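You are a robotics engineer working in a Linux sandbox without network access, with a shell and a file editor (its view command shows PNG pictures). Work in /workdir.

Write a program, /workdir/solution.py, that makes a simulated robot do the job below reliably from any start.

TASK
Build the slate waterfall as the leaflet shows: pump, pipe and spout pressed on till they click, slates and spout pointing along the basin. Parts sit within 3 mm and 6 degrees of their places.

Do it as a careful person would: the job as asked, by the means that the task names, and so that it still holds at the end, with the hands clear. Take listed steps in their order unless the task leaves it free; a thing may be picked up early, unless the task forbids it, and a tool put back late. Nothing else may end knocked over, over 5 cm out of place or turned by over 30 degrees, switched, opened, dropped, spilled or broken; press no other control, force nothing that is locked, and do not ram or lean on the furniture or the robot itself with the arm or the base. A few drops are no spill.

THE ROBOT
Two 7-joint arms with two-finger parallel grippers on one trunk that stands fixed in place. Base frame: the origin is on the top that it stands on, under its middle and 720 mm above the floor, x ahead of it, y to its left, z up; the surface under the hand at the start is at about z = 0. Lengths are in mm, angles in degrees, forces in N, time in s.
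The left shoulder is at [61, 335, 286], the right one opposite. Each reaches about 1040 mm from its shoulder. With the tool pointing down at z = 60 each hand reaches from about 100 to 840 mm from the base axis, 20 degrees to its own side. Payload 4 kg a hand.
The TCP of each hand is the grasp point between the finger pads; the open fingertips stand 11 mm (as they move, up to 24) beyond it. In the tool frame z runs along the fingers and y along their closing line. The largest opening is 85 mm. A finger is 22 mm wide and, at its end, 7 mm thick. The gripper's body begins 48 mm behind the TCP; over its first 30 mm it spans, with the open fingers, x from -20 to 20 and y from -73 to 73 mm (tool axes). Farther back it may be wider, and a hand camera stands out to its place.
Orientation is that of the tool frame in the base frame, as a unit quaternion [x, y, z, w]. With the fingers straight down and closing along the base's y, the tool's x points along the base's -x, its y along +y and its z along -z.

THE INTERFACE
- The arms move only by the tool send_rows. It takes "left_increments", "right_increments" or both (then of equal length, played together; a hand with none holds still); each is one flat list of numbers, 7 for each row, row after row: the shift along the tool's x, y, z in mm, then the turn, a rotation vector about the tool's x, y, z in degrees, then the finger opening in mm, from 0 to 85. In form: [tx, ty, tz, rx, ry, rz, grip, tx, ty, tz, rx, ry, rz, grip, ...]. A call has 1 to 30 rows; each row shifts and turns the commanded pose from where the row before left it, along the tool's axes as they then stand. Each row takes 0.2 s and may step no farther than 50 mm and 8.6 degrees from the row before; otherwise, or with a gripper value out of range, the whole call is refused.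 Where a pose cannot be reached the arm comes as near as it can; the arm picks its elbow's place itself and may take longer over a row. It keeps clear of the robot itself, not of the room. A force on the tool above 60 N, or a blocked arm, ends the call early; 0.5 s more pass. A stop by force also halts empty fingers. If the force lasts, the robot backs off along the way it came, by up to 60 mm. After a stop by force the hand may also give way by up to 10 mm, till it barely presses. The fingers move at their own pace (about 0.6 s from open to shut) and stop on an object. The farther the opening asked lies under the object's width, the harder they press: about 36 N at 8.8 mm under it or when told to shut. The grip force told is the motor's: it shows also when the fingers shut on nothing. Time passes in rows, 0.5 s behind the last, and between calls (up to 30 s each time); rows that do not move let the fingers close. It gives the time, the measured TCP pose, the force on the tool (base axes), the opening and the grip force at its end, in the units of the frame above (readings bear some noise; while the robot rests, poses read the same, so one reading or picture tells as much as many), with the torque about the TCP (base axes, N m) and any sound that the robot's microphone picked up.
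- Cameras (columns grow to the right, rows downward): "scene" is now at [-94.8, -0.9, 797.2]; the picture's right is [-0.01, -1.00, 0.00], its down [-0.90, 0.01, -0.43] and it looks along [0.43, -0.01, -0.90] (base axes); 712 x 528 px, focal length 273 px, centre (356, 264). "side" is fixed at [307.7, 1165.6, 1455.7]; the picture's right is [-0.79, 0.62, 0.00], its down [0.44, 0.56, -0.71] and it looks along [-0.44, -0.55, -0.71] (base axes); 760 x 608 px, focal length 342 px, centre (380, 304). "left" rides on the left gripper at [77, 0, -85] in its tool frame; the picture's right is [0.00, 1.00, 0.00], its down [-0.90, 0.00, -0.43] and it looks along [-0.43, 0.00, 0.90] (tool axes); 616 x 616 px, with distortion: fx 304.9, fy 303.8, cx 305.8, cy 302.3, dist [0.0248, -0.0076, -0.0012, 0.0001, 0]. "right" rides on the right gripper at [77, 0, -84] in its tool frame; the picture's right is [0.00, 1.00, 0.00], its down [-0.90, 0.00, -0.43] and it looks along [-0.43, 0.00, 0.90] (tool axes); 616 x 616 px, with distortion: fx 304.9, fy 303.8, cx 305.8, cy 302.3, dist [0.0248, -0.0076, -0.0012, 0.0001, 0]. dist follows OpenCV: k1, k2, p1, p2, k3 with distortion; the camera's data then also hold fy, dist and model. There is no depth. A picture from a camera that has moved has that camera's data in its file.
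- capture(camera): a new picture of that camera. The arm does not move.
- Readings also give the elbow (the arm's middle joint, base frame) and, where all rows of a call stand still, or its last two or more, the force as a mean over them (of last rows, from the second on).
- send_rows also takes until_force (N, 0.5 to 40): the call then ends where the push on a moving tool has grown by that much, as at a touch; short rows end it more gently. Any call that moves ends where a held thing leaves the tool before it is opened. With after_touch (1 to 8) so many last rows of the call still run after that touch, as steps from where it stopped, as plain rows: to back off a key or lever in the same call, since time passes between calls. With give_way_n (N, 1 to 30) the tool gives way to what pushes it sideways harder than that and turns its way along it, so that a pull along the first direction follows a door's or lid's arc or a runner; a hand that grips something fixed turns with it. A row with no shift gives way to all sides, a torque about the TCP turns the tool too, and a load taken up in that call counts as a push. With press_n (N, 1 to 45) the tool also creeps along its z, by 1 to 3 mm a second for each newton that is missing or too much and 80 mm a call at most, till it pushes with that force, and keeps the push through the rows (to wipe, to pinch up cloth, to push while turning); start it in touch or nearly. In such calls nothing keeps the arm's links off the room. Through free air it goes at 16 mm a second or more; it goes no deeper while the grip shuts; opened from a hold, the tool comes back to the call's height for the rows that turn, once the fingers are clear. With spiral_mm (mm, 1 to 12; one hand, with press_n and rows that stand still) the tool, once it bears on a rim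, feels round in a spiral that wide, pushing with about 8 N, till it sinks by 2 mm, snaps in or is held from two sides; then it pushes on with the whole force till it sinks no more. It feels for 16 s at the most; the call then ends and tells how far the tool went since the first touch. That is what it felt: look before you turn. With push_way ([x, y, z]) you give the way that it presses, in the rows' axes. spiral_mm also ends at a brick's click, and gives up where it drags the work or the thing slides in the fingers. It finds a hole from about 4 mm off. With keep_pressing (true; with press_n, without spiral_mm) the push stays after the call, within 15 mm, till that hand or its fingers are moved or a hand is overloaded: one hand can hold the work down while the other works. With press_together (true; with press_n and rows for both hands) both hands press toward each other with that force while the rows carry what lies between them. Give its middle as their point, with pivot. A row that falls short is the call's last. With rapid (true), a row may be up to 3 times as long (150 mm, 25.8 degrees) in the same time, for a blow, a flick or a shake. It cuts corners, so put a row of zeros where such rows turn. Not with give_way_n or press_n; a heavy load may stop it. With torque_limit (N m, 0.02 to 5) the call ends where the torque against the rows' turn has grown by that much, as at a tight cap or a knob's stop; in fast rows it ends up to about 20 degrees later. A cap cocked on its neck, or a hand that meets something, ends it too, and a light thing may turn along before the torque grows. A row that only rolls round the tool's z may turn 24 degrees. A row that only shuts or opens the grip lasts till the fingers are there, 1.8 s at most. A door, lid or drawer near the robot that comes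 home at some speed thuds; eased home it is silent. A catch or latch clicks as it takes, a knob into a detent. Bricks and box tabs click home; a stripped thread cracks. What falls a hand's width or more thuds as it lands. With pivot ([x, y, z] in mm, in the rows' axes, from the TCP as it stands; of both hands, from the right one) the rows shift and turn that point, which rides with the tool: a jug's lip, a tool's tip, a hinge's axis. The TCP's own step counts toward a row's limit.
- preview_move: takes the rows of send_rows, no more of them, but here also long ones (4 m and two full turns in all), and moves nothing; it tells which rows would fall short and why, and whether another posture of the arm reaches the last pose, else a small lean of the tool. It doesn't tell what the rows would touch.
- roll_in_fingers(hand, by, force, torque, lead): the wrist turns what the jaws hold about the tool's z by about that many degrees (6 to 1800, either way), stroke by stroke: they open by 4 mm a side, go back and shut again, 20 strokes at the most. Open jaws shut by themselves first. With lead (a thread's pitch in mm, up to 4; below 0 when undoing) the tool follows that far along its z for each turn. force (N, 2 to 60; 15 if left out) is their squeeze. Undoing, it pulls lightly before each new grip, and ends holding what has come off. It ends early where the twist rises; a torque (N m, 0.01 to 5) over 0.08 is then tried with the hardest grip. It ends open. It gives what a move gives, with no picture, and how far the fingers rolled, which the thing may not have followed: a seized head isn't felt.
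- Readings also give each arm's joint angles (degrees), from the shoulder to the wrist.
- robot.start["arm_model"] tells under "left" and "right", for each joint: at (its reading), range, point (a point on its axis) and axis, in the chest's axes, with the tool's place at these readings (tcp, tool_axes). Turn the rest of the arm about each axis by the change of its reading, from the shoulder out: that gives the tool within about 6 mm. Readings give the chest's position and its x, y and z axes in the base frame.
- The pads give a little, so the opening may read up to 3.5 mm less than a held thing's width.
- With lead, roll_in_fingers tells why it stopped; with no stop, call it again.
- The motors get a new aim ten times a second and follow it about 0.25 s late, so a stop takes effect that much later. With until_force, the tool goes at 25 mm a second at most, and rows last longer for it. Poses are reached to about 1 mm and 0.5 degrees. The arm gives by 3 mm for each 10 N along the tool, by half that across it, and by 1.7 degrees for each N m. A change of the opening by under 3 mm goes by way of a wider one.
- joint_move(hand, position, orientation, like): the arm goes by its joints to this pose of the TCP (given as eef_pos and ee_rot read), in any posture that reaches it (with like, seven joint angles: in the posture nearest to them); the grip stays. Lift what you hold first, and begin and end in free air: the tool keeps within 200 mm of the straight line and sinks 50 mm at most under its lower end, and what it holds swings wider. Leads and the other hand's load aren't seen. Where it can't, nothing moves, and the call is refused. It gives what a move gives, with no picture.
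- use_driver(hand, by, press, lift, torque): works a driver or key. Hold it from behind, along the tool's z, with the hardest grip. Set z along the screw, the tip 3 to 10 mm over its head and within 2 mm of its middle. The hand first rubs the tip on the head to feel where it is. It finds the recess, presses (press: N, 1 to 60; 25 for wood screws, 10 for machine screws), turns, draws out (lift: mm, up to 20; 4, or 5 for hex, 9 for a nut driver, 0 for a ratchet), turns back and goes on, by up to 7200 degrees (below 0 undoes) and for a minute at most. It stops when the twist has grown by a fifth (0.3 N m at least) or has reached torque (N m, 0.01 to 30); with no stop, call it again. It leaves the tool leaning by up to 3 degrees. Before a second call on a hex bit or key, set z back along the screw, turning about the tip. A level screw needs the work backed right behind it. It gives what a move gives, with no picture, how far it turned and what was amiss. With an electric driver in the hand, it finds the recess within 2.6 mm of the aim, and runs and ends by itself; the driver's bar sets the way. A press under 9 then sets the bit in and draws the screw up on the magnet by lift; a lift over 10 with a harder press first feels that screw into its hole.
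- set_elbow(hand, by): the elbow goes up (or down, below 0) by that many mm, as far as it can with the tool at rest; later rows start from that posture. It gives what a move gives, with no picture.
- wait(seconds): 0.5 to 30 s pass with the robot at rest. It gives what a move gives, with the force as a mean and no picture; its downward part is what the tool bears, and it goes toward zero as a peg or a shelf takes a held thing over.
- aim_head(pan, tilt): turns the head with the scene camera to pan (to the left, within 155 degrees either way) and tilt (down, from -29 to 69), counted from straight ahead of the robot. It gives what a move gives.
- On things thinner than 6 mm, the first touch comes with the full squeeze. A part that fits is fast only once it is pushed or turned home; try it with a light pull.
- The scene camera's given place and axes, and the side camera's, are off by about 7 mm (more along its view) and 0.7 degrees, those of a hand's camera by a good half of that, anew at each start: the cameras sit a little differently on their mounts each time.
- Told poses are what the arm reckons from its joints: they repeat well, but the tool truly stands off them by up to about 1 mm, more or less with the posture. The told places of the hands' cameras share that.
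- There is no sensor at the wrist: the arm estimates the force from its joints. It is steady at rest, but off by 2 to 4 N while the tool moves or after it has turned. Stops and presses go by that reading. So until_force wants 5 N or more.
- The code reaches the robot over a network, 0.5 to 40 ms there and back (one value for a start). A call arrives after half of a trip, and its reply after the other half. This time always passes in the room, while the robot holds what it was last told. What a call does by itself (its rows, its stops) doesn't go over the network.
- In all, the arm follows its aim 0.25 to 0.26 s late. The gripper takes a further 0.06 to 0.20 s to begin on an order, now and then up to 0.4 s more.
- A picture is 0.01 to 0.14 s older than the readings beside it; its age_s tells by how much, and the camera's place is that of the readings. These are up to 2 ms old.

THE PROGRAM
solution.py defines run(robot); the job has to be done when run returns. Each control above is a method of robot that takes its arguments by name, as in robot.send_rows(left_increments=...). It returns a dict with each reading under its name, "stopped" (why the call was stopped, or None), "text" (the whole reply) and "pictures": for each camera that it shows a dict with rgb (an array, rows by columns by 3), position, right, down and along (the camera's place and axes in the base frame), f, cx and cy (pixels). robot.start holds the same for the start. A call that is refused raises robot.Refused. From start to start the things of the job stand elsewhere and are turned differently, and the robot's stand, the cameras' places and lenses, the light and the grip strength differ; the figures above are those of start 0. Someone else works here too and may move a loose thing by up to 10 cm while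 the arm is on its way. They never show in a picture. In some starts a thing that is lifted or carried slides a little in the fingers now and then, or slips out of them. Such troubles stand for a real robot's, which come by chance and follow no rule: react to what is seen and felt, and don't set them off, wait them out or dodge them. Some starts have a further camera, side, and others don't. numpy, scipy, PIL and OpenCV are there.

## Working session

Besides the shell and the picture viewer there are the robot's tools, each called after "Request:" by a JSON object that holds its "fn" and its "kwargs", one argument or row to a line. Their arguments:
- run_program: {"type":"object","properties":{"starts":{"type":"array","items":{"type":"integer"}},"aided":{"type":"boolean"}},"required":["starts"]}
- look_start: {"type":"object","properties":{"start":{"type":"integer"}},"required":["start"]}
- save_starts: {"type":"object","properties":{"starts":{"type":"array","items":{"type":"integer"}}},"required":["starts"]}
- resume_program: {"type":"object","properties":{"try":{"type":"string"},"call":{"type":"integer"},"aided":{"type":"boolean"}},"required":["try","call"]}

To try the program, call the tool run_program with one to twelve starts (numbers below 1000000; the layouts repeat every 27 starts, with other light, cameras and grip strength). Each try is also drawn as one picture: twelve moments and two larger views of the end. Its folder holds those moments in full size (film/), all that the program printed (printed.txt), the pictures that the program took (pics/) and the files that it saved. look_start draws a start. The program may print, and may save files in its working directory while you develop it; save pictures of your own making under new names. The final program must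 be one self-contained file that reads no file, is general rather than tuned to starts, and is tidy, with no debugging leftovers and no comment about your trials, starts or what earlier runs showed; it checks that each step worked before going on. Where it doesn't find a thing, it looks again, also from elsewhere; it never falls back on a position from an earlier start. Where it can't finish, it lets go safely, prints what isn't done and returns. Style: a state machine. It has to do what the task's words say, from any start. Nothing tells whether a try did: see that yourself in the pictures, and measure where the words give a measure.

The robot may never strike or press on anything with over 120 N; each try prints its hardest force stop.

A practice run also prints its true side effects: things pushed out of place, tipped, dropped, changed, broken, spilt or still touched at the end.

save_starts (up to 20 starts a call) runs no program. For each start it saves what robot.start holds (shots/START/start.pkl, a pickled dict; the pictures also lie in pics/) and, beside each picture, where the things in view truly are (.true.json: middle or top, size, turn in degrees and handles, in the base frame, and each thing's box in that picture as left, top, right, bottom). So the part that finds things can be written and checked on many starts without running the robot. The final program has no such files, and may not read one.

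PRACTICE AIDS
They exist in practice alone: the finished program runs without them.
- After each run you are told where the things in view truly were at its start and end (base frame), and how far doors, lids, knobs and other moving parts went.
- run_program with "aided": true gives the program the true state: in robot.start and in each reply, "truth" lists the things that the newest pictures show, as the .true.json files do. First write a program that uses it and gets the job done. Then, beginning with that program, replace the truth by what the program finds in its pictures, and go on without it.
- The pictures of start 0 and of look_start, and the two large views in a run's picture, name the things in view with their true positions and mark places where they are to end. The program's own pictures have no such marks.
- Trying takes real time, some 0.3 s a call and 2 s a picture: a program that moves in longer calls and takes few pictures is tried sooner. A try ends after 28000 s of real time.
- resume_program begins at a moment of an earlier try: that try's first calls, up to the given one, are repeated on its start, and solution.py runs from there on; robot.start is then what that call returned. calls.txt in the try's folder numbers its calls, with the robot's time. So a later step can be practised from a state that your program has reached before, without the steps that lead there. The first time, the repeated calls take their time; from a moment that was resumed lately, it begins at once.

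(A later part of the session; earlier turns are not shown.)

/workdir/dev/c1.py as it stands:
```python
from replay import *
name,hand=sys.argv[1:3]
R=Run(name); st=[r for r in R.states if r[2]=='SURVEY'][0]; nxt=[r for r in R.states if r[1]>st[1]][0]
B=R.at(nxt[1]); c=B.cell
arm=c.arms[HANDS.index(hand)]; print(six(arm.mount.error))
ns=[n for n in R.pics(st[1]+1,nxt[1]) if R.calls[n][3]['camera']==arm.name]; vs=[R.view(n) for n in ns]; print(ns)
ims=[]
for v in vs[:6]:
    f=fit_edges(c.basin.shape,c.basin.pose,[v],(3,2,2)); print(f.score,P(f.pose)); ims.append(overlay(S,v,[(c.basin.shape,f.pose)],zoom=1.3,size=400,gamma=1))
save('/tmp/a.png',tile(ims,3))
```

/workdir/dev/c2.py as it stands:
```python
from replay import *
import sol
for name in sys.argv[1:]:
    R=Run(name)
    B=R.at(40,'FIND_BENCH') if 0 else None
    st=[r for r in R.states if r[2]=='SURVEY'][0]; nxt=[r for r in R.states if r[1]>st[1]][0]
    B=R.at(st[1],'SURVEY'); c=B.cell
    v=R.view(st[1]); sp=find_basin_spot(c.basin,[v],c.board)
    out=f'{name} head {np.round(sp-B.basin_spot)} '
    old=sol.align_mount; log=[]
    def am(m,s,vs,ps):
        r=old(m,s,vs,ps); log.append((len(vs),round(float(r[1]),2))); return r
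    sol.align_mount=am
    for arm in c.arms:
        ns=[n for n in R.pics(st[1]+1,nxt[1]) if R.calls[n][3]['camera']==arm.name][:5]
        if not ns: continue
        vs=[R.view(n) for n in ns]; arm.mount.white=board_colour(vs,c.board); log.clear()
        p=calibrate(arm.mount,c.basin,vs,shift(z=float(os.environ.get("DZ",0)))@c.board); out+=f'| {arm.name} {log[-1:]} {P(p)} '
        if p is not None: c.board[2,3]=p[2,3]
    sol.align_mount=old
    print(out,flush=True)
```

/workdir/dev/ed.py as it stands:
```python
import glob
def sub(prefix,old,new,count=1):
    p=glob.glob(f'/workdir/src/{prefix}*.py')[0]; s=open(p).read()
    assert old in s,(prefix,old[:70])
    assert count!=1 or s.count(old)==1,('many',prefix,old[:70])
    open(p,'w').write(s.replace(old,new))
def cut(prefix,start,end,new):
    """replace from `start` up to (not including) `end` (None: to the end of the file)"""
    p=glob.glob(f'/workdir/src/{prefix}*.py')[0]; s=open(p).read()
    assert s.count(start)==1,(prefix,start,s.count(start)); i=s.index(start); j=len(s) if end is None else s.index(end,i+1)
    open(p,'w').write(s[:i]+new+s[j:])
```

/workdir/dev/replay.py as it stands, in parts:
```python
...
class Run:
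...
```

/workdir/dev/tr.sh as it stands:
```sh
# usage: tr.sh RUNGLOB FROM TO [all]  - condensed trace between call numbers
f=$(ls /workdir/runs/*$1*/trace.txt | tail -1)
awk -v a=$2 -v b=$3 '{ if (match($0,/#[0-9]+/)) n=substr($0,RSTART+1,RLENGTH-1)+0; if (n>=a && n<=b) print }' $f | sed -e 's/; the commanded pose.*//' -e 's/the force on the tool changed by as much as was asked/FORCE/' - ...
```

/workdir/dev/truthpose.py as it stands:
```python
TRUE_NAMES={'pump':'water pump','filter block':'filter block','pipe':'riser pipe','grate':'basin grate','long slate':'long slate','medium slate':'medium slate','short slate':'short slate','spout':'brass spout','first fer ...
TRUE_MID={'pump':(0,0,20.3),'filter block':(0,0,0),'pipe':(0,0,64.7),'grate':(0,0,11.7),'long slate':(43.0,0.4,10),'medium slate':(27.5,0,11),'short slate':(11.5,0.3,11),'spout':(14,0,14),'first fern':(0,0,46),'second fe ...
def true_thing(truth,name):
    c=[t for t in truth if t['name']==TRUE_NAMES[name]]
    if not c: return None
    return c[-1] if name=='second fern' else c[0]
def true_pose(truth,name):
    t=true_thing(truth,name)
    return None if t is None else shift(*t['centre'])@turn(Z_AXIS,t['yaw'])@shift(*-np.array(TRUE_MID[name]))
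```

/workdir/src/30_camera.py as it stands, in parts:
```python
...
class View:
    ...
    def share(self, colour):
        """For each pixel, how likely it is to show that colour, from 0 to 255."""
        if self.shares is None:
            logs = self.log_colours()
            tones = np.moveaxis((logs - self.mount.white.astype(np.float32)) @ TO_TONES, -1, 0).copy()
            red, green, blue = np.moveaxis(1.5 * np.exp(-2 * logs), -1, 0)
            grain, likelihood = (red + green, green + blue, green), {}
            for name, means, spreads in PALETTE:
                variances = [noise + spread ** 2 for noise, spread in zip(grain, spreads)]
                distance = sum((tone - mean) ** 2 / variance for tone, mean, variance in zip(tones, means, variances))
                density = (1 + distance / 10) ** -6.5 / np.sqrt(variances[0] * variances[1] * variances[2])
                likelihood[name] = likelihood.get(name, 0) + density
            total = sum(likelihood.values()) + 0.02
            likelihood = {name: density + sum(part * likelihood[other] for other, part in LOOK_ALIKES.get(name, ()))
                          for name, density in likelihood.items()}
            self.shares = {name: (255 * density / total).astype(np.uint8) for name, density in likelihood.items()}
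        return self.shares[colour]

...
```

View /tmp/a.png

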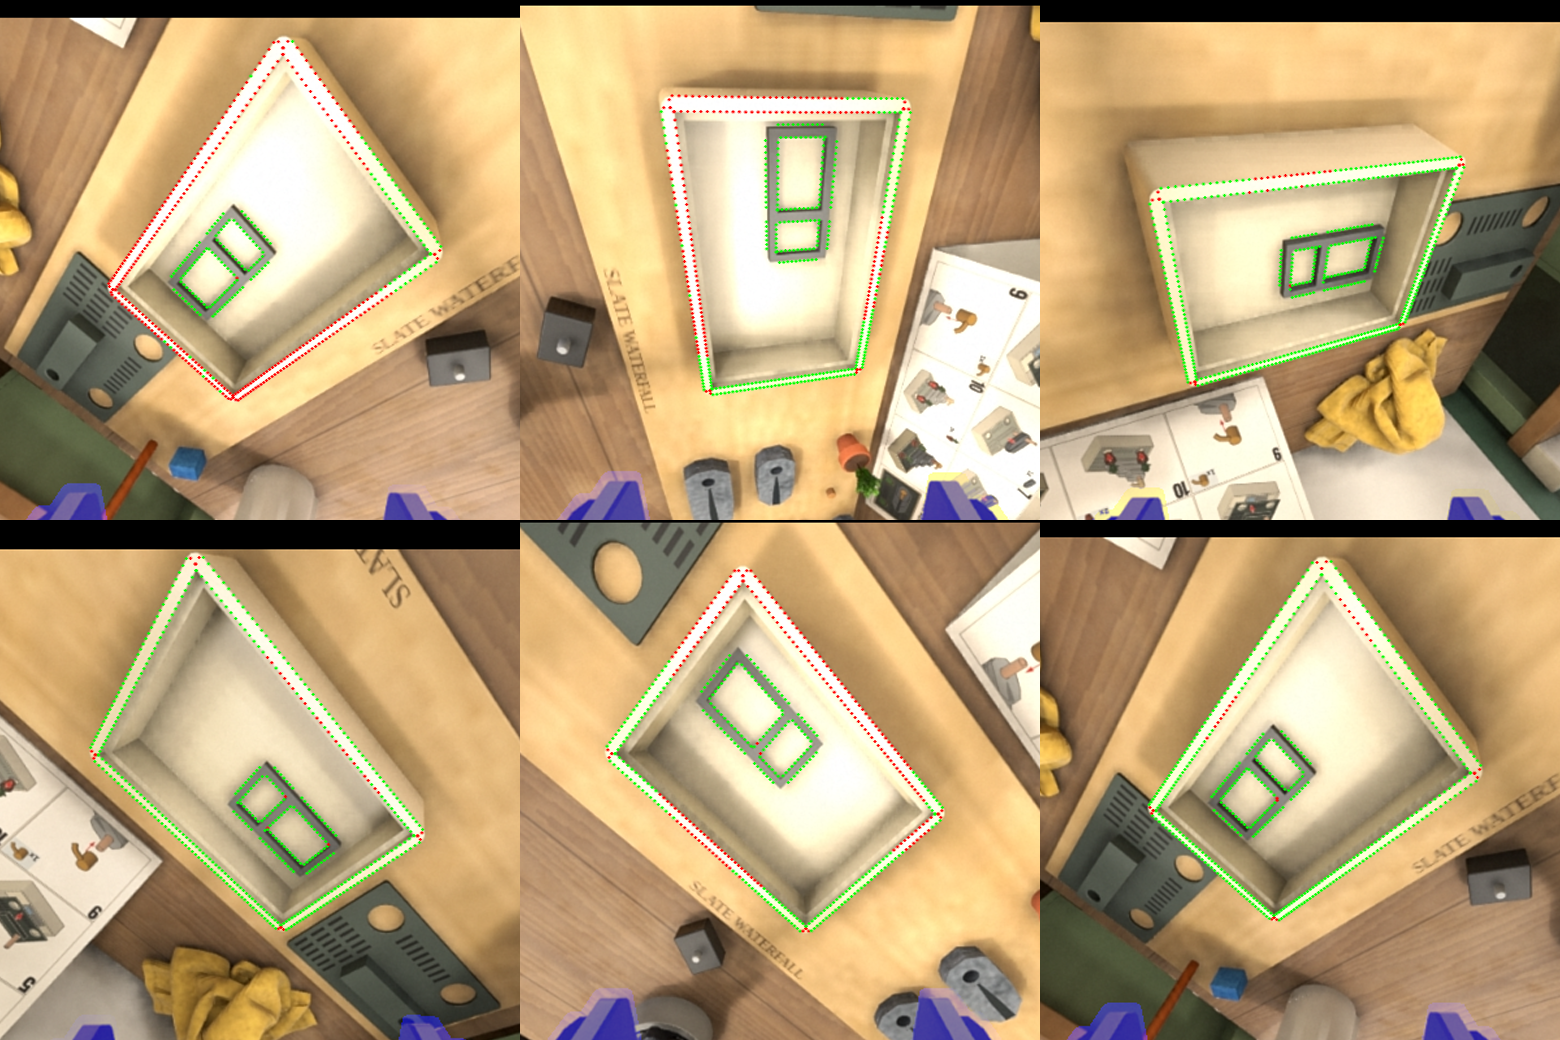

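```bash
cd /workdir/dev; python3 - <<'E'
from ed import *
sub('30','''            red, green, blue = np.moveaxis(1.5 * np.exp(-2 * logs), -1, 0)
''','''            # A channel tells little where it is very dark, or so bright that it is clipped.
            red, green, blue = np.moveaxis(1.5 * np.exp(-2 * logs) + 0.5 * np.clip(logs - 5.52, 0, 1), -1, 0)
''')
E
python3 c1.py 015_start64 right; python3 c2.py 015_start64; bash tr.sh 015_start64 125 165 all; cat held.py
```

```text
[2.8, -3.6, 0.1, -0.2, -0.1, -0.0]
[31, 33, 36, 39, 41, 44, 46, 49, 51, 53]
0.8169899746211315 [297.7, 110.0, 9.1] yaw -89.8 tilt 0.2
0.8586651413864863 [297.3, 110.2, 8.8] yaw -89.8 tilt 0.2
0.887921729630131 [297.2, 110.0, 8.5] yaw -89.7 tilt 0.0
0.8994473753088733 [297.3, 110.0, 8.7] yaw -89.9 tilt 0.2
0.8578118453279406 [297.7, 110.0, 8.8] yaw -89.8 tilt 0.1
0.8792740158186686 [297.3, 109.7, 8.8] yaw -89.8 tilt 0.3
015_start64 head [0. 0. 0.] | left [(5, 0.28)] [296.9, 110.1, 10.2] yaw -89.9 tilt 0.0 | right [(5, 0.29)] [297.4, 110.1, 8.7] yaw -89.8 tilt 0.0 
#125 joint r  -> [336.8,-266.4,86.1] F[0.3,0.5,-0.4] w53.4  
#126 pic 36 right
#127 s r  -> [336.7,-266.4,86.1] F[0.5,0.2,-0.2] w53.4  
#128 s r UF12 -> [336.5,-273.8,46.6] F[1.1,1.3,-0.5] w53.4  
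#129 s r  -> [336.8,-273.8,46.7] F[1.1,-0.3,-0.1] w35.9  
#130 s r  -> [336.3,-273.7,92.0] F[0.1,0.9,-1.1] w35.9  
#131 pic 37 right
  held 0.77 moved [-0.2,-0.3,0.3,0.0,-0.0,-0.2]
CARRY filter block #131 t=329
#132 joint r  -> [324.2,-86.2,173.3] F[-0.4,0.9,-2.2] w35.9  
#133 joint r  -> [315.0,124.5,102.9] F[-0.7,0.8,-1.5] w35.9  
AIM filter block #133 t=334
#134 pic 38 right
  held 0.68 moved [-0.0,0.0,-0.0,-0.0,-0.0,-0.0]
#135 s r  -> [270.6,124.0,103.1] F[1.0,-0.4,0.1] w35.9  
#136 pic 39 right
  held 0.58 moved [-0.0,-0.0,0.0,-0.0,-0.0,0.0]
#137 s r  -> [327.8,116.6,103.6] F[0.2,-0.4,-1.4] w35.9  
#138 pic 40 right
  held 0.60 moved [0.0,0.0,0.0,-0.0,-0.0,0.0]
  basin True [297.2,109.4,8.6] yaw -89.8 tilt 0.0
  goal-seat [-0.0,-0.0,0.0,-0.0,-0.0,-0.0]
LOWER filter block #138 t=338
#139 s r  -> [316.4,123.8,103.8] F[0.7,0.0,-1.4] w35.9  
#140 s r UF12 -> [316.2,124.2,74.7] F[-1.4,0.2,1.8] w35.9  
#141 pic 41 right
  held 0.56 moved [0.0,-0.0,0.0,-0.0,-0.0,0.0]
#142 s r  -> [315.9,124.1,67.1] F[-2.5,0.2,0.8] w35.9  
#143 s r UF12 -> [315.6,124.0,54.4] F[0.8,-1.4,4.6] w35.9  
#144 pic 42 right
  held 0.18 moved [0.0,-0.0,0.0,-0.0,0.0,0.0]
#145 s r  -> [315.8,124.0,102.7] F[1.6,0.5,-0.9] w35.9  
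!! LOWER: the filter block does not show in the fingers
RECOVER filter block #145 t=347
#146 pic 43 right
  held 0.61 moved [0.0,0.0,0.0,-0.0,-0.0,0.0]
SET_DOWN filter block #146 t=347
#147 joint r  -> [319.0,11.1,174.9] F[1.9,2.2,-3.1] w35.9  
#148 joint r  -> [298.9,-54.1,92.2] F[2.2,3.1,-0.3] w35.9  
#149 pic 44 right
  held 0.75 moved [0.0,0.0,0.0,0.0,-0.0,-0.0]
#150 s r  -> [298.4,-54.3,62.2] F[1.8,1.7,-1.2] w35.9  
#151 s r UF12 -> [298.7,-53.7,46.6] F[-0.7,-3.8,7.5] w35.9  
#152 s r  -> [298.7,-53.7,46.6] F[-0.2,-2.8,1.4] w44.9  
#153 s r  -> [302.9,-48.2,86.1] F[-1.6,-0.5,-0.5] w44.9  
CHOOSE filter block #153 t=358
LOCATE filter block #153 t=358
#154 joint r  -> [298.0,-82.1,129.7] F[-0.2,-3.5,-0.6] w44.9  
#155 pic 45 right
#156 joint r  -> [275.8,-123.9,105.6] F[-1.5,-1.9,-0.9] w44.9  
#157 pic 46 right
  sighting filter block 0.72 [297.4,-55.8,26.9] yaw -119.2 tilt 1.4
PLAN filter block #157 t=363
  plan filter block right aside 0 cost 0.2 w 36 open 54.0 tool [0.0,0.0,20.3] yaw 180.0 tilt 180.0
PICK filter block #157 t=363
#158 s r  -> [275.7,-123.9,105.5] F[-1.2,-1.6,-0.9] w53.4  
#159 joint r  -> [297.2,-55.4,85.9] F[-0.3,-1.9,-0.8] w53.4  
#160 pic 47 right
#161 s r  -> [298.0,-54.8,85.9] F[-0.1,-1.5,-1.7] w53.4  
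#162 s r UF12 -> [298.0,-55.4,46.1] F[0.8,-0.7,3.7] w53.4  
#163 s r  -> [298.3,-55.1,47.0] F[0.5,-0.4,3.0] w35.9  
#164 s r  -> [298.1,-54.8,92.5] F[0.2,0.9,0.0] w35.9  
#165 pic 48 right
  held 0.72 moved [0.2,-0.0,0.5,-0.0,-0.1,0.0]
CARRY filter block #165 t=374
# held.py RUN call call ... : overlays of the held part
from replay import *
R=Run(sys.argv[1]); ims=[]; want=list(map(int,sys.argv[2:]))
for w in want:
    B=R.at(w-1); a=B.arm; hold=a.hold
    for n in R.pics(R.n+1,w):
        v=R.view(n); tool=v.told@inverse(a.camera); hold=fit_held(B.part,hold,tool,v,B.cell.occluders(),R.state=="LOWER")
    px=v.project(carry(tool@hold.pose,B.part.shape.corners)).clip(0,616); size=np.ptp(px,axis=0).max()+90
    ims.append(overlay(S,v,[(B.part.shape,tool@hold.pose)],zoom=500/size,size=size,centre=(px.min(0)+px.max(0))/2,others=B.cell.occluders())); print(w,round(hold.score,2),six(hold.pose))
save('/tmp/a.png',tile(ims,min(3,len(ims))))
```

```bash
cd /workdir/dev; bash tr.sh 015_start65 355 440 all | cut -c1-200
```

```text
#355 joint r  -> [209.9,-159.2,229.9] F[2.0,1.2,-2.4] w43.6  
#356 joint r  -> [281.7,-472.3,269.2] F[0.9,1.3,-3.4] w43.6  
#357 joint r  -> [-61.3,-597.7,310.3] F[-0.9,0.4,-0.8] w43.6  
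#358 joint l  -> [282.9,472.0,269.1] F[1.6,-0.2,-3.2] w40.4  
#359 joint l  -> [210.8,158.1,229.9] F[2.7,-0.3,-0.3] w40.4  
#360 joint l  -> [462.3,-97.1,78.3] F[2.1,0.7,-0.9] w40.4  
#361 pic 106 left
#362 s l  -> [462.3,-96.9,78.5] F[1.9,0.0,-1.0] w40.4  
#363 s l UF12 -> [464.0,-89.3,39.1] F[-0.9,2.2,-1.2] w40.4  
#364 s l  -> [463.9,-89.4,39.3] F[-0.9,2.0,-1.1] w22.4  
#365 s l  -> [463.6,-89.2,84.8] F[-1.7,1.4,-3.3] w22.4  
#366 pic 107 left
  held 0.61 moved [0.0,-0.2,0.0,0.0,0.0,-0.0]
CARRY spout #366 t=783
#367 joint l  -> [301.3,51.4,215.1] F[0.6,-2.1,-1.0] w22.0  
#368 joint l  -> [365.6,166.8,221.3] F[0.0,-1.8,-0.6] w22.0  
AIM spout #368 t=792
#369 pic 108 left
  held 0.56 moved [0.0,-0.0,0.0,-0.0,0.0,-0.0]
#370 s l  -> [321.0,166.8,221.6] F[-1.4,2.1,0.5] w22.0  
#371 pic 109 left
  held 0.57 moved [0.0,-0.0,0.0,-0.0,0.0,-0.0]
#372 s l  -> [378.8,159.5,221.4] F[-2.6,0.5,1.3] w22.0  
#373 pic 110 left
  held 0.58 moved [0.0,-0.0,0.0,-0.0,0.0,-0.0]
  basin True [347.3,109.6,9.2] yaw -90.1 tilt 0.0
  goal-seat [-0.0,-0.2,-0.0,0.0,0.0,-0.0]
LOWER spout #373 t=796
#374 s l  -> [366.0,167.0,221.2] F[-0.5,0.9,0.4] w22.0  
#375 pic 111 left
  held 0.57 moved [0.0,0.0,0.0,-0.0,0.0,-0.0]
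#376 s l  -> [365.7,166.9,207.2] F[-0.9,1.9,0.7] w22.0  
#377 s l UF12 -> [365.7,166.7,192.6] F[-2.0,-1.8,7.7] w22.0  ['heard: snap']
PRESS spout #377 t=801
RELEASE spout #377 t=801
#378 s l  -> [365.4,166.8,192.5] F[-0.2,0.1,-1.4] w31.2  
#379 s l  -> [365.5,175.0,232.4] F[-2.5,0.0,-2.0] w31.2  
VERIFY spout #379 t=803
#380 joint l  -> [333.9,120.1,292.4] F[-0.3,-0.6,0.1] w31.2  
#381 pic 112 left
#382 joint l  -> [296.2,82.0,253.6] F[1.4,-3.3,-0.6] w31.2  
#383 pic 113 left
  basin True [347.3,109.1,9.1] yaw -90.2 tilt 0.0
  in place spout False [-0.3,-0.4,0.8,0.1,-0.1,-6.9]
!! the spout is not on its seat
CHOOSE spout #383 t=808
LOCATE spout #383 t=808
#384 joint l  -> [299.3,87.3,233.6] F[2.6,-3.9,0.1] w31.2  
#385 pic 114 left
#386 joint l  -> [337.9,112.7,274.3] F[-0.8,-5.3,-0.1] w31.2  
#387 pic 115 left
  sighting spout 0.62 [365.2,164.5,163.2] yaw -97.8 tilt 0.0
PLAN spout #387 t=813
  plan spout right aside 0 cost 1.4 w 22 open 40.0 tool [4.6,0.0,28.7] yaw 180.0 tilt 160.0
PICK spout #387 t=813
#388 s r  -> [-61.2,-597.8,310.1] F[1.7,0.3,-1.6] w40.4  
#389 joint l  -> [318.1,527.4,286.2] F[-0.8,-2.5,-1.3] w31.2  
#390 joint l  -> [-59.9,597.6,309.5] F[-1.7,1.0,-0.4] w31.2  
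#391 joint r  -> [246.3,-517.0,269.0] F[0.5,0.2,-1.3] w40.4  
#392 joint r  -> [270.3,-238.0,229.9] F[1.1,2.2,-1.8] w40.4  
#393 joint r  -> [362.0,144.7,235.7] F[0.1,1.3,-0.4] w40.4  
#394 pic 116 right
#395 s r  -> [362.3,144.2,235.8] F[0.0,1.1,-0.2] w40.4  
#396 s r UF12 -> [364.3,160.1,191.5] F[-1.8,1.0,-0.1] w40.4  
#397 s r  -> [364.4,160.1,191.5] F[-1.5,1.1,-0.1] w22.4  
#398 s r  -> [364.3,160.1,236.8] F[-0.3,-0.2,-2.9] w22.4  ['heard: pop']
#399 pic 117 right
  held 0.74 moved [-0.0,-0.4,-0.1,-0.0,0.0,0.2]
CARRY spout #399 t=839
#400 joint r  -> [366.0,159.5,219.8] F[-0.4,0.8,-2.0] w22.4  
AIM spout #400 t=841
#401 pic 118 right
  held 0.69 moved [0.0,-0.0,-0.0,-0.0,-0.0,0.0]
#402 s r  -> [380.5,133.9,220.9] F[-1.0,0.3,-3.1] w22.4  
#403 pic 119 right
  held 0.67 moved [0.0,-0.0,0.0,-0.0,0.0,0.0]
#404 s r  -> [320.7,159.1,220.6] F[0.8,0.8,-1.6] w22.4  
#405 pic 120 right
  held 0.70 moved [0.0,-0.0,-0.0,0.0,0.0,0.0]
  basin True [347.7,109.6,9.9] yaw -89.7 tilt 0.0
  goal-seat [0.1,-0.4,-0.1,-0.0,0.0,0.0]
LOWER spout #405 t=844
#406 s r  -> [365.2,160.0,220.7] F[-1.4,-1.2,-2.4] w22.4  
#407 pic 121 right
  held 0.70 moved [0.0,0.0,0.0,0.0,-0.0,-0.0]
#408 s r  -> [365.3,160.0,206.5] F[-2.1,-0.4,-1.4] w22.4  
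#409 s r UF12 -> [365.3,160.2,191.5] F[1.4,-0.8,5.2] w22.4  ['heard: snap']
PRESS spout #409 t=850
RELEASE spout #409 t=850
#410 s r  -> [365.1,160.1,191.4] F[2.7,1.3,0.1] w31.6  
#411 s r  -> [365.0,143.6,236.2] F[1.5,2.6,0.0] w31.6  
VERIFY spout #411 t=852
#412 joint r  -> [338.0,63.5,262.4] F[3.0,0.8,-2.2] w31.6  
#413 pic 122 right
#414 joint r  -> [333.5,121.7,294.3] F[4.0,0.1,-0.8] w31.6  
#415 pic 123 right
  basin True [347.0,109.5,10.3] yaw -89.6 tilt 0.0
  in place spout True [-0.2,-0.2,-0.0,0.0,-0.1,0.8]
CHOOSE spout #415 t=859
LOCATE first fern #415 t=859
#416 joint r  -> [205.3,-209.9,165.5] F[3.0,1.8,0.5] w31.6  
#417 pic 124 right
#418 joint r  -> [205.4,-272.4,149.9] F[0.0,2.0,-0.1] w31.6  
#419 pic 125 right
  sighting first fern 0.73 [162.8,-211.6,0.7] yaw 148.3 tilt 0.0
PLAN first fern #419 t=866
  plan first fern left aside 0 cost 4.4 w 39 open 57.0 tool [-3.3,0.0,51.7] yaw 180.0 tilt 170.0
PICK first fern #419 t=866
#420 s l  -> [-59.5,597.7,309.6] F[-2.7,-0.2,-0.4] w57.2  
#421 joint r  -> [220.1,-506.1,216.7] F[2.7,1.8,-2.1] w31.6  
#422 joint r  -> [-60.8,-597.9,309.6] F[1.3,0.9,-0.9] w31.6  
#423 joint l  -> [246.9,517.7,268.5] F[0.2,-1.6,-0.6] w57.2  
#424 joint l  -> [271.2,237.6,230.1] F[2.0,-4.1,-2.9] w57.2  
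#425 joint l  -> [179.3,-212.6,126.2] F[4.7,-2.6,-0.2] w57.2  
#426 pic 126 left
#427 s l  -> [179.0,-212.5,126.7] F[4.5,-2.9,-0.7] w57.2  
#428 s l UF12 -> [166.0,-211.2,50.1] F[-3.4,2.3,-1.5] w57.2  
#429 s l  -> [166.0,-211.6,50.9] F[-3.0,1.4,-2.6] w38.4  
#430 s l  -> [165.7,-211.3,95.3] F[-2.5,2.9,-3.7] w38.4  
#431 pic 127 left
  held 0.74 moved [0.0,-0.4,0.2,-0.0,0.1,0.0]
CARRY first fern #431 t=896
#432 joint l  -> [242.5,70.8,133.1] F[-7.4,2.7,-1.3] w38.4  
#433 joint l  -> [303.4,166.0,135.2] F[-8.5,4.2,0.2] w38.4  
AIM first fern #433 t=905
#434 pic 128 left
  held 0.69 moved [0.0,-0.0,0.0,-0.0,0.0,0.0]
#435 s l  -> [303.1,181.0,135.3] F[-8.5,5.2,-1.4] w38.4  
#436 pic 129 left
  held 0.67 moved [-0.0,-0.0,0.0,-0.0,0.0,0.0]
#437 s l  -> [303.9,245.8,135.6] F[-8.6,2.6,-2.8] w38.4  
#438 pic 130 left
  held 0.67 moved [-0.0,-0.0,0.0,-0.0,0.0,0.0]
  basin True [347.8,109.7,9.6] yaw -90.1 tilt 0.0
  goal-seat [-0.6,0.8,0.1,0.0,0.0,-0.0]
LOWER first fern #438 t=909
#439 s l  -> [305.4,166.5,135.1] F[-7.1,4.5,-1.7] w38.4  
#440 pic 131 left
  held 0.70 moved [0.0,-0.0,0.0,-0.0,0.0,0.0]
```

```bash
cd /workdir/dev; cat > tp.py <<'E'
# tp.py RUN NAME FROM TO : true poses of a part at each picture
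from replay import *
R=Run(sys.argv[1])
for n in range(int(sys.argv[3]),int(sys.argv[4])+1):
    r=R.calls.get(n,[0]*5)[4]
    if isinstance(r,dict):
        for t in r.get('truth') or []:
            if sys.argv[2] in t['name'] and R.calls[n][2]=='capture': print(n,R.calls[n][2],t.get('centre') or t.get('top'),t.get('yaw'),t.get('tilt'))
E
python3 tp.py 015_start65 spout 350 415; grep -n "plan spout" ../runs/015_*/trace.txt | cut -c1-170; grep "in place spout" ../runs/01[125]_*/trace.txt | cut -c1-170; python3 held.py 015_start65 366 371 375
```

```text
351 capture [466.0, -73.0, 24.0] 80.0 0
353 capture [466.0, -73.0, 24.0] 80.0 0
361 capture [466.0, -73.0, 24.0] 80.0 0
366 capture [467.0, -73.0, 69.0] 76.0 3
369 capture [364.0, 151.0, 205.0] -98.0 6
371 capture [319.0, 151.0, 205.0] -98.0 6
373 capture [377.0, 143.0, 205.0] -98.0 6
375 capture [364.0, 151.0, 204.0] -98.0 6
381 capture [363.0, 151.0, 177.0] -98.0 0
383 capture [363.0, 151.0, 177.0] -98.0 0
385 capture [363.0, 151.0, 177.0] -98.0 0
387 capture [363.0, 151.0, 177.0] -98.0 0
394 capture [363.0, 151.0, 177.0] -98.0 0
399 capture [363.0, 151.0, 223.0] -98.0 0
401 capture [366.0, 151.0, 206.0] -90.0 0
403 capture [380.0, 125.0, 207.0] -90.0 0
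405 capture [321.0, 150.0, 206.0] -90.0 0
407 capture [365.0, 151.0, 206.0] -90.0 0
413 capture [365.0, 151.0, 177.0] -89.0 0
415 capture [365.0, 151.0, 177.0] -89.0 0
../runs/015_start56/trace.txt:504:      plan spout left aside 0 cost 1.6 w 22 open 40.0 tool [-2.3, 0.0, 29.3] yaw -0.0 tilt 170.0
../runs/015_start58/trace.txt:559:      plan spout left aside 0 cost 4.8 w 22 open 40.0 tool [12.5, -0.0, 30.9] yaw -0.0 tilt 140.0
../runs/015_start59/trace.txt:493:      plan spout right aside 0 cost 2.9 w 22 open 32.0 tool [-2.6, -1.2, 32.2] yaw -155.0 tilt 170.0
../runs/015_start60/trace.txt:484:      plan spout right aside 0 cost 4.8 w 22 open 32.0 tool [2.6, -1.2, 32.2] yaw 155.0 tilt 170.0
../runs/015_start61/trace.txt:652:      plan spout left aside 0 cost 1.8 w 22 open 40.0 tool [-2.3, 0.0, 29.3] yaw -0.0 tilt 170.0
../runs/015_start64/trace.txt:579:      plan spout right aside 1 cost 4.4 w 22 open 40.0 tool [0.2, 0.2, 34.5] yaw 45.0 tilt 160.0
../runs/015_start64/trace.txt:606:      plan spout right aside 0 cost 1.9 w 22 open 40.0 tool [2.3, -0.0, 29.3] yaw -0.0 tilt 170.0
../runs/015_start65/trace.txt:550:      plan spout left aside 0 cost 1.8 w 22 open 40.0 tool [-2.3, 0.0, 29.3] yaw 180.0 tilt 170.0
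../runs/015_start65/trace.txt:606:      plan spout right aside 0 cost 1.4 w 22 open 40.0 tool [4.6, 0.0, 28.7] yaw 180.0 tilt 160.0
../runs/015_start67/trace.txt:526:      plan spout right aside 0 cost 1.5 w 22 open 40.0 tool [2.3, 0.0, 29.3] yaw 180.0 tilt 170.0
../runs/015_start69/trace.txt:520:      plan spout right aside 1 cost 3.9 w 22 open 40.0 tool [-4.2, -4.2, 33.5] yaw -135.0 tilt 180.0
../runs/015_start69/trace.txt:547:      plan spout right aside 0 cost 1.7 w 22 open 40.0 tool [2.3, 0.0, 29.3] yaw 180.0 tilt 170.0
../runs/015_start70/trace.txt:584:      plan spout right aside 1 cost 2.5 w 22 open 40.0 tool [0.0, 0.0, 33.5] yaw 135.0 tilt 180.0
../runs/015_start70/trace.txt:611:      plan spout right aside 0 cost 1.6 w 22 open 40.0 tool [-2.6, -1.2, 32.2] yaw -155.0 tilt 170.0
../runs/015_start78/trace.txt:556:      plan spout right aside 1 cost 2.2 w 50 open 68.0 tool [14.0, 0.0, 35.2] yaw -90.0 tilt 180.0
../runs/015_start78/trace.txt:583:      plan spout right aside 0 cost 1.6 w 22 open 40.0 tool [-2.6, -1.2, 32.2] yaw -155.0 tilt 170.0
../runs/011_start54/trace.txt:      in place spout True [0.7, -0.1, 0.7, 0.1, 0.1, -0.1]
../runs/011_start54/trace.txt:      in place spout True [0.3, 0.2, -0.2, -0.1, 0.0, 0.4]
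../runs/011_start68/trace.txt:      in place spout True [0.4, -0.1, 0.6, 0.1, -0.0, 0.3]
../runs/011_start68/trace.txt:      in place spout True [0.4, -0.2, 0.6, -0.0, -0.1, -0.2]
../runs/011_start77/trace.txt:      in place spout True [-0.5, 0.2, 0.0, -0.1, -0.2, 0.6]
../runs/011_start77/trace.txt:      in place spout True [-0.2, 0.1, -0.4, -0.1, -0.2, 1.0]
../runs/012_start57/trace.txt:      in place spout True [0.2, -0.1, 0.4, 0.1, -0.0, 0.4]
../runs/012_start57/trace.txt:      in place spout True [0.2, 0.1, -0.1, -0.1, -0.1, 0.4]
../runs/012_start62/trace.txt:      in place spout True [0.3, 0.0, 0.1, 0.0, -0.1, -0.2]
../runs/012_start62/trace.txt:      in place spout True [0.5, -0.3, 0.7, 0.0, -0.0, 0.2]
../runs/012_start63/trace.txt:      in place spout True [0.1, -0.4, 0.6, 0.0, -0.0, 0.0]
../runs/012_start63/trace.txt:      in place spout True [0.2, -0.1, 0.2, -0.0, -0.1, 0.3]
../runs/012_start72/trace.txt:      in place spout True [0.1, -0.1, 0.1, 0.1, -0.0, 0.4]
../runs/012_start72/trace.txt:      in place spout True [0.1, -0.2, 0.1, 0.0, -0.0, 0.8]
../runs/012_start76/trace.txt:      in place spout True [0.8, -0.1, 0.8, 0.1, -0.0, 0.2]
../runs/012_start76/trace.txt:      in place spout True [0.2, 0.0, -0.1, 0.0, 0.1, 0.6]
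../runs/015_start56/trace.txt:      in place spout True [0.3, -0.7, 0.8, 0.2, -0.1, 0.6]
../runs/015_start56/trace.txt:      in place spout True [-0.0, -0.3, 0.1, 0.0, -0.1, 0.6]
../runs/015_start58/trace.txt:      in place spout True [0.0, -0.3, 0.8, 0.1, -0.2, -1.0]
../runs/015_start58/trace.txt:      in place spout True [0.1, -0.2, 0.5, 0.0, -0.1, -0.3]
../runs/015_start59/trace.txt:      in place spout True [0.3, -0.3, 0.6, 0.1, -0.0, 0.5]
../runs/015_start59/trace.txt:      in place spout True [0.3, -0.1, 0.2, 0.0, -0.1, 0.8]
../runs/015_start60/trace.txt:      in place spout True [0.4, -0.2, 0.6, 0.0, -0.1, 0.5]
../runs/015_start60/trace.txt:      in place spout True [0.4, 0.2, 0.6, 0.0, -0.0, 0.1]
../runs/015_start61/trace.txt:      in place spout True [0.1, -0.6, 0.7, 0.1, -0.2, 4.4]
../runs/015_start61/trace.txt:      in place spout True [-0.7, 0.2, -0.1, -0.1, -0.3, 3.7]
../runs/015_start64/trace.txt:      in place spout True [-0.3, -0.2, 0.8, 0.1, -0.1, 0.3]
../runs/015_start64/trace.txt:      in place spout True [0.1, -0.1, 0.3, 0.1, -0.2, -0.2]
../runs/015_start65/trace.txt:      in place spout False [-0.3, -0.4, 0.8, 0.1, -0.1, -6.9]
../runs/015_start65/trace.txt:      in place spout True [-0.2, -0.2, -0.0, 0.0, -0.1, 0.8]
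../runs/015_start65/trace.txt:      in place spout True [-0.3, -0.2, -0.2, -0.0, -0.2, 1.0]
../runs/015_start67/trace.txt:      in place spout True [0.1, -0.1, 0.9, 0.1, -0.0, 0.3]
../runs/015_start67/trace.txt:      in place spout True [0.2, -0.2, 0.4, 0.0, -0.1, 0.4]
../runs/015_start69/trace.txt:      in place spout True [0.0, -0.3, -0.0, 0.1, 0.0, -0.4]
../runs/015_start69/trace.txt:      in place spout True [-0.1, -0.3, 0.1, -0.0, 0.0, -0.4]
../runs/015_start70/trace.txt:      in place spout True [-0.2, -0.5, 0.0, 0.1, -0.2, -0.3]
../runs/015_start70/trace.txt:      in place spout True [-0.2, 0.0, 0.1, 0.1, -0.2, 0.1]
../runs/015_start78/trace.txt:      in place spout True [0.3, -0.2, 0.3, -0.0, 0.0, -0.0]
../runs/015_start78/trace.txt:      in place spout True [0.2, -0.1, 0.6, 0.0, -0.1, -0.2]
366 0.22 [5.4, -0.6, 60.5, 0.6, -176.6, -0.1]
371 0.57 [3.3, -0.2, 29.2, -0.0, -170.0, -0.0]
375 0.57 [3.3, -0.2, 29.3, -0.0, -170.0, -0.0]
```

View /tmp/a.png

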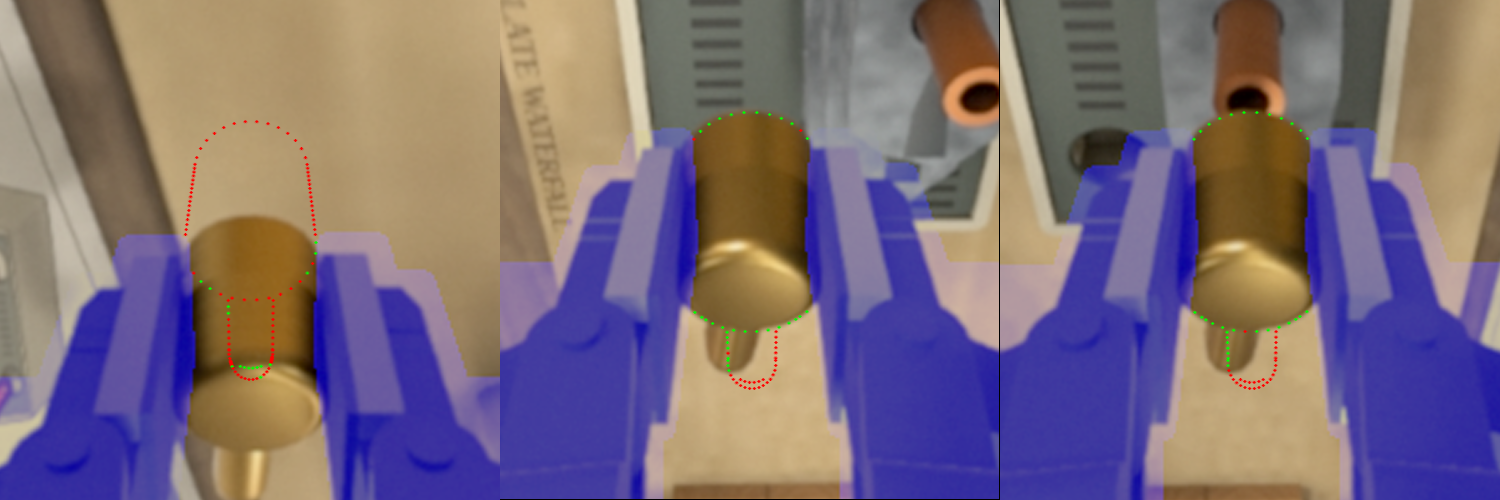

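```bash
cd /workdir/dev; grep -n "spout" ../runs/015_start61/trace.txt | cut -c1-100; python3 tp.py 015_start61 spout 400 470 | head -14; python3 held.py 015_start64 141 144 ; cat hreg.py; grep -h "in place" ../runs/015_*/trace.txt | awk '{print}' | sed 's/.*in place //' | python3 -c "
import sys,re,collections,numpy as np
D=collections.defaultdict(list)
for l in sys.stdin:
    n=re.split(' True| False',l)[0]; D[n].append(eval(l[l.index('['):]))
np.set_printoptions(precision=1,suppress=True)
for n,v in D.items(): print(n,len(v),np.abs(v).max(0))"
```

```text
53:      sighting spout 0.83 [424.2, -311.1, 11.0] yaw -22.6 tilt 0.0
644:LOCATE spout #418 t=833 cpu=217 real=1826
650:      sighting spout 0.76 [424.3, -309.9, 8.4] yaw -22.5 tilt 0.0
651:PLAN spout #423 t=842 cpu=219 real=1846
652:      plan spout left aside 0 cost 1.8 w 22 open 40.0 tool [-2.3, 0.0, 29.3] yaw -0.0 tilt 170.0
653:PICK spout #423 t=842 cpu=222 real=1849
668:CARRY spout #436 t=871 cpu=223 real=1898
671:AIM spout #438 t=879 cpu=224 real=1915
682:LOWER spout #443 t=883 cpu=225 real=1929
688:PRESS spout #447 t=888 cpu=226 real=1944
689:RELEASE spout #447 t=888 cpu=226 real=1944
692:VERIFY spout #449 t=892 cpu=226 real=1949
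698:      in place spout True [0.1, -0.6, 0.7, 0.1, -0.2, 4.4]
699:CHOOSE spout #453 t=897 cpu=227 real=1962
821:      in place spout True [-0.7, 0.2, -0.1, -0.1, -0.3, 3.7]
400 capture [437.0, -316.0, 24.0] -23.0 0
402 capture [437.0, -316.0, 24.0] -23.0 0
404 capture [437.0, -316.0, 24.0] -23.0 0
406 capture [437.0, -316.0, 24.0] -23.0 0
409 capture [437.0, -316.0, 24.0] -23.0 0
411 capture [437.0, -316.0, 24.0] -23.0 0
416 capture [437.0, -316.0, 24.0] -23.0 0
418 capture [437.0, -316.0, 24.0] -23.0 0
420 capture [437.0, -316.0, 24.0] -23.0 0
423 capture [437.0, -316.0, 24.0] -23.0 0
431 capture [437.0, -316.0, 24.0] -23.0 0
436 capture [437.0, -316.0, 69.0] -23.0 0
439 capture [366.0, 153.0, 206.0] -86.0 2
441 capture [339.0, 168.0, 206.0] -86.0 2
141 0.56 [1.2, -0.3, 20.8, -0.3, -170.0, -0.1]
144 0.18 [1.2, -0.3, 20.8, -0.3, -170.0, -0.1]
# hreg.py RUN : re-run the in-hand fits of a run and compare with the truth
from replay import *
exec(open('/workdir/dev/truthpose.py').read())
for name in sys.argv[1:]:
    R=Run(name); hold=None; out=[]; cnt=0; t0=time.time(); errs=[]; scores={}
    for k,st in enumerate(R.states):
        end=R.states[k+1][1] if k+1<len(R.states) else max(R.calls)
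        if st[2] not in('CARRY','SET_DOWN','AIM','LOWER','PRESS'): continue
        B=R.at(st[1],st[2]); a=B.arm
        if a.load is None: continue
        if a.hold.score==1: hold=a.hold; last=st[1]
        for n in R.pics(st[1]+1,end):
            v=R.view(n); tool=v.told@inverse(a.camera); old=hold
            touched=any(isinstance(R.calls[m][4],dict) and (R.calls[m][4].get('stopped') or 'press_n' in R.calls[m][3]) for m in range(last+1,n)); last=n
            hold=fit_held(a.load,hold,tool,v,B.cell.occluders(),st[2]=="LOWER" and n!=R.pics(st[1]+1,end)[0]); cnt+=1
            T=[t for t in R.calls[n][4].get('truth',[]) if t['name']==TRUE_NAMES[a.load.name] and 'centre' in t]
            pose=tool@hold.pose; c=carry(pose,TRUE_MID[a.load.name]); e=None
            if T:
                t=min(T,key=lambda t:length(c-t['centre'])); e=np.r_[c-t['centre'],min(abs(tilt(pose)-t.get('tilt',0)),abs(180-tilt(pose)-t.get('tilt',0)))]; errs.append(e)
            mv=hold.pose@inverse(old.pose); scores.setdefault(a.load.name.split()[-1],[]).append(hold.score)
            if max(gap(mv,np.eye(4)))>2 or hold.score<0.45 or (e is not None and (length(e[:3])>3 or e[3]>3)):
                out.append(f'  {name[-2:]} {st[2]} {a.load.name} #{n} {"T" if touched else ""} {hold.score:.2f} mv {six(mv)} err {None if e is None else e.round(1).tolist()}'.replace(', ',','))
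    print(name,cnt,f'{time.time()-t0:.0f}s rms',np.sqrt(np.mean(np.square(errs),axis=0)).round(2) if errs else '',' '.join(f'{k[:3]}{min(v):.2f}' for k,v in scores.items()));  print('\n'.join(out[:9])) if out else 0
pump 11 [0.4 0.2 0.6 0.2 0.2 0.6]
filter block 11 [0.9 0.5 1.2 0.2 0.1 0.7]
pipe 11 [0.2 0.3 0.7 0.3 0.1 0. ]
grate 22 [0.6 0.9 1.2 0.8 0.6 0.2]
long slate 22 [1.  1.8 1.1 0.7 0.3 0.5]
medium slate 22 [1.1 0.7 1.  0.4 0.3 0.5]
short slate 22 [1.  0.8 1.3 0.3 0.3 0.8]
spout 23 [0.7 0.7 0.9 0.2 0.3 6.9]
first fern 22 [1.  1.2 0.7 0.4 0.3 0. ]
second fern 22 [0.5 0.9 0.7 0.4 0.1 0. ]
```

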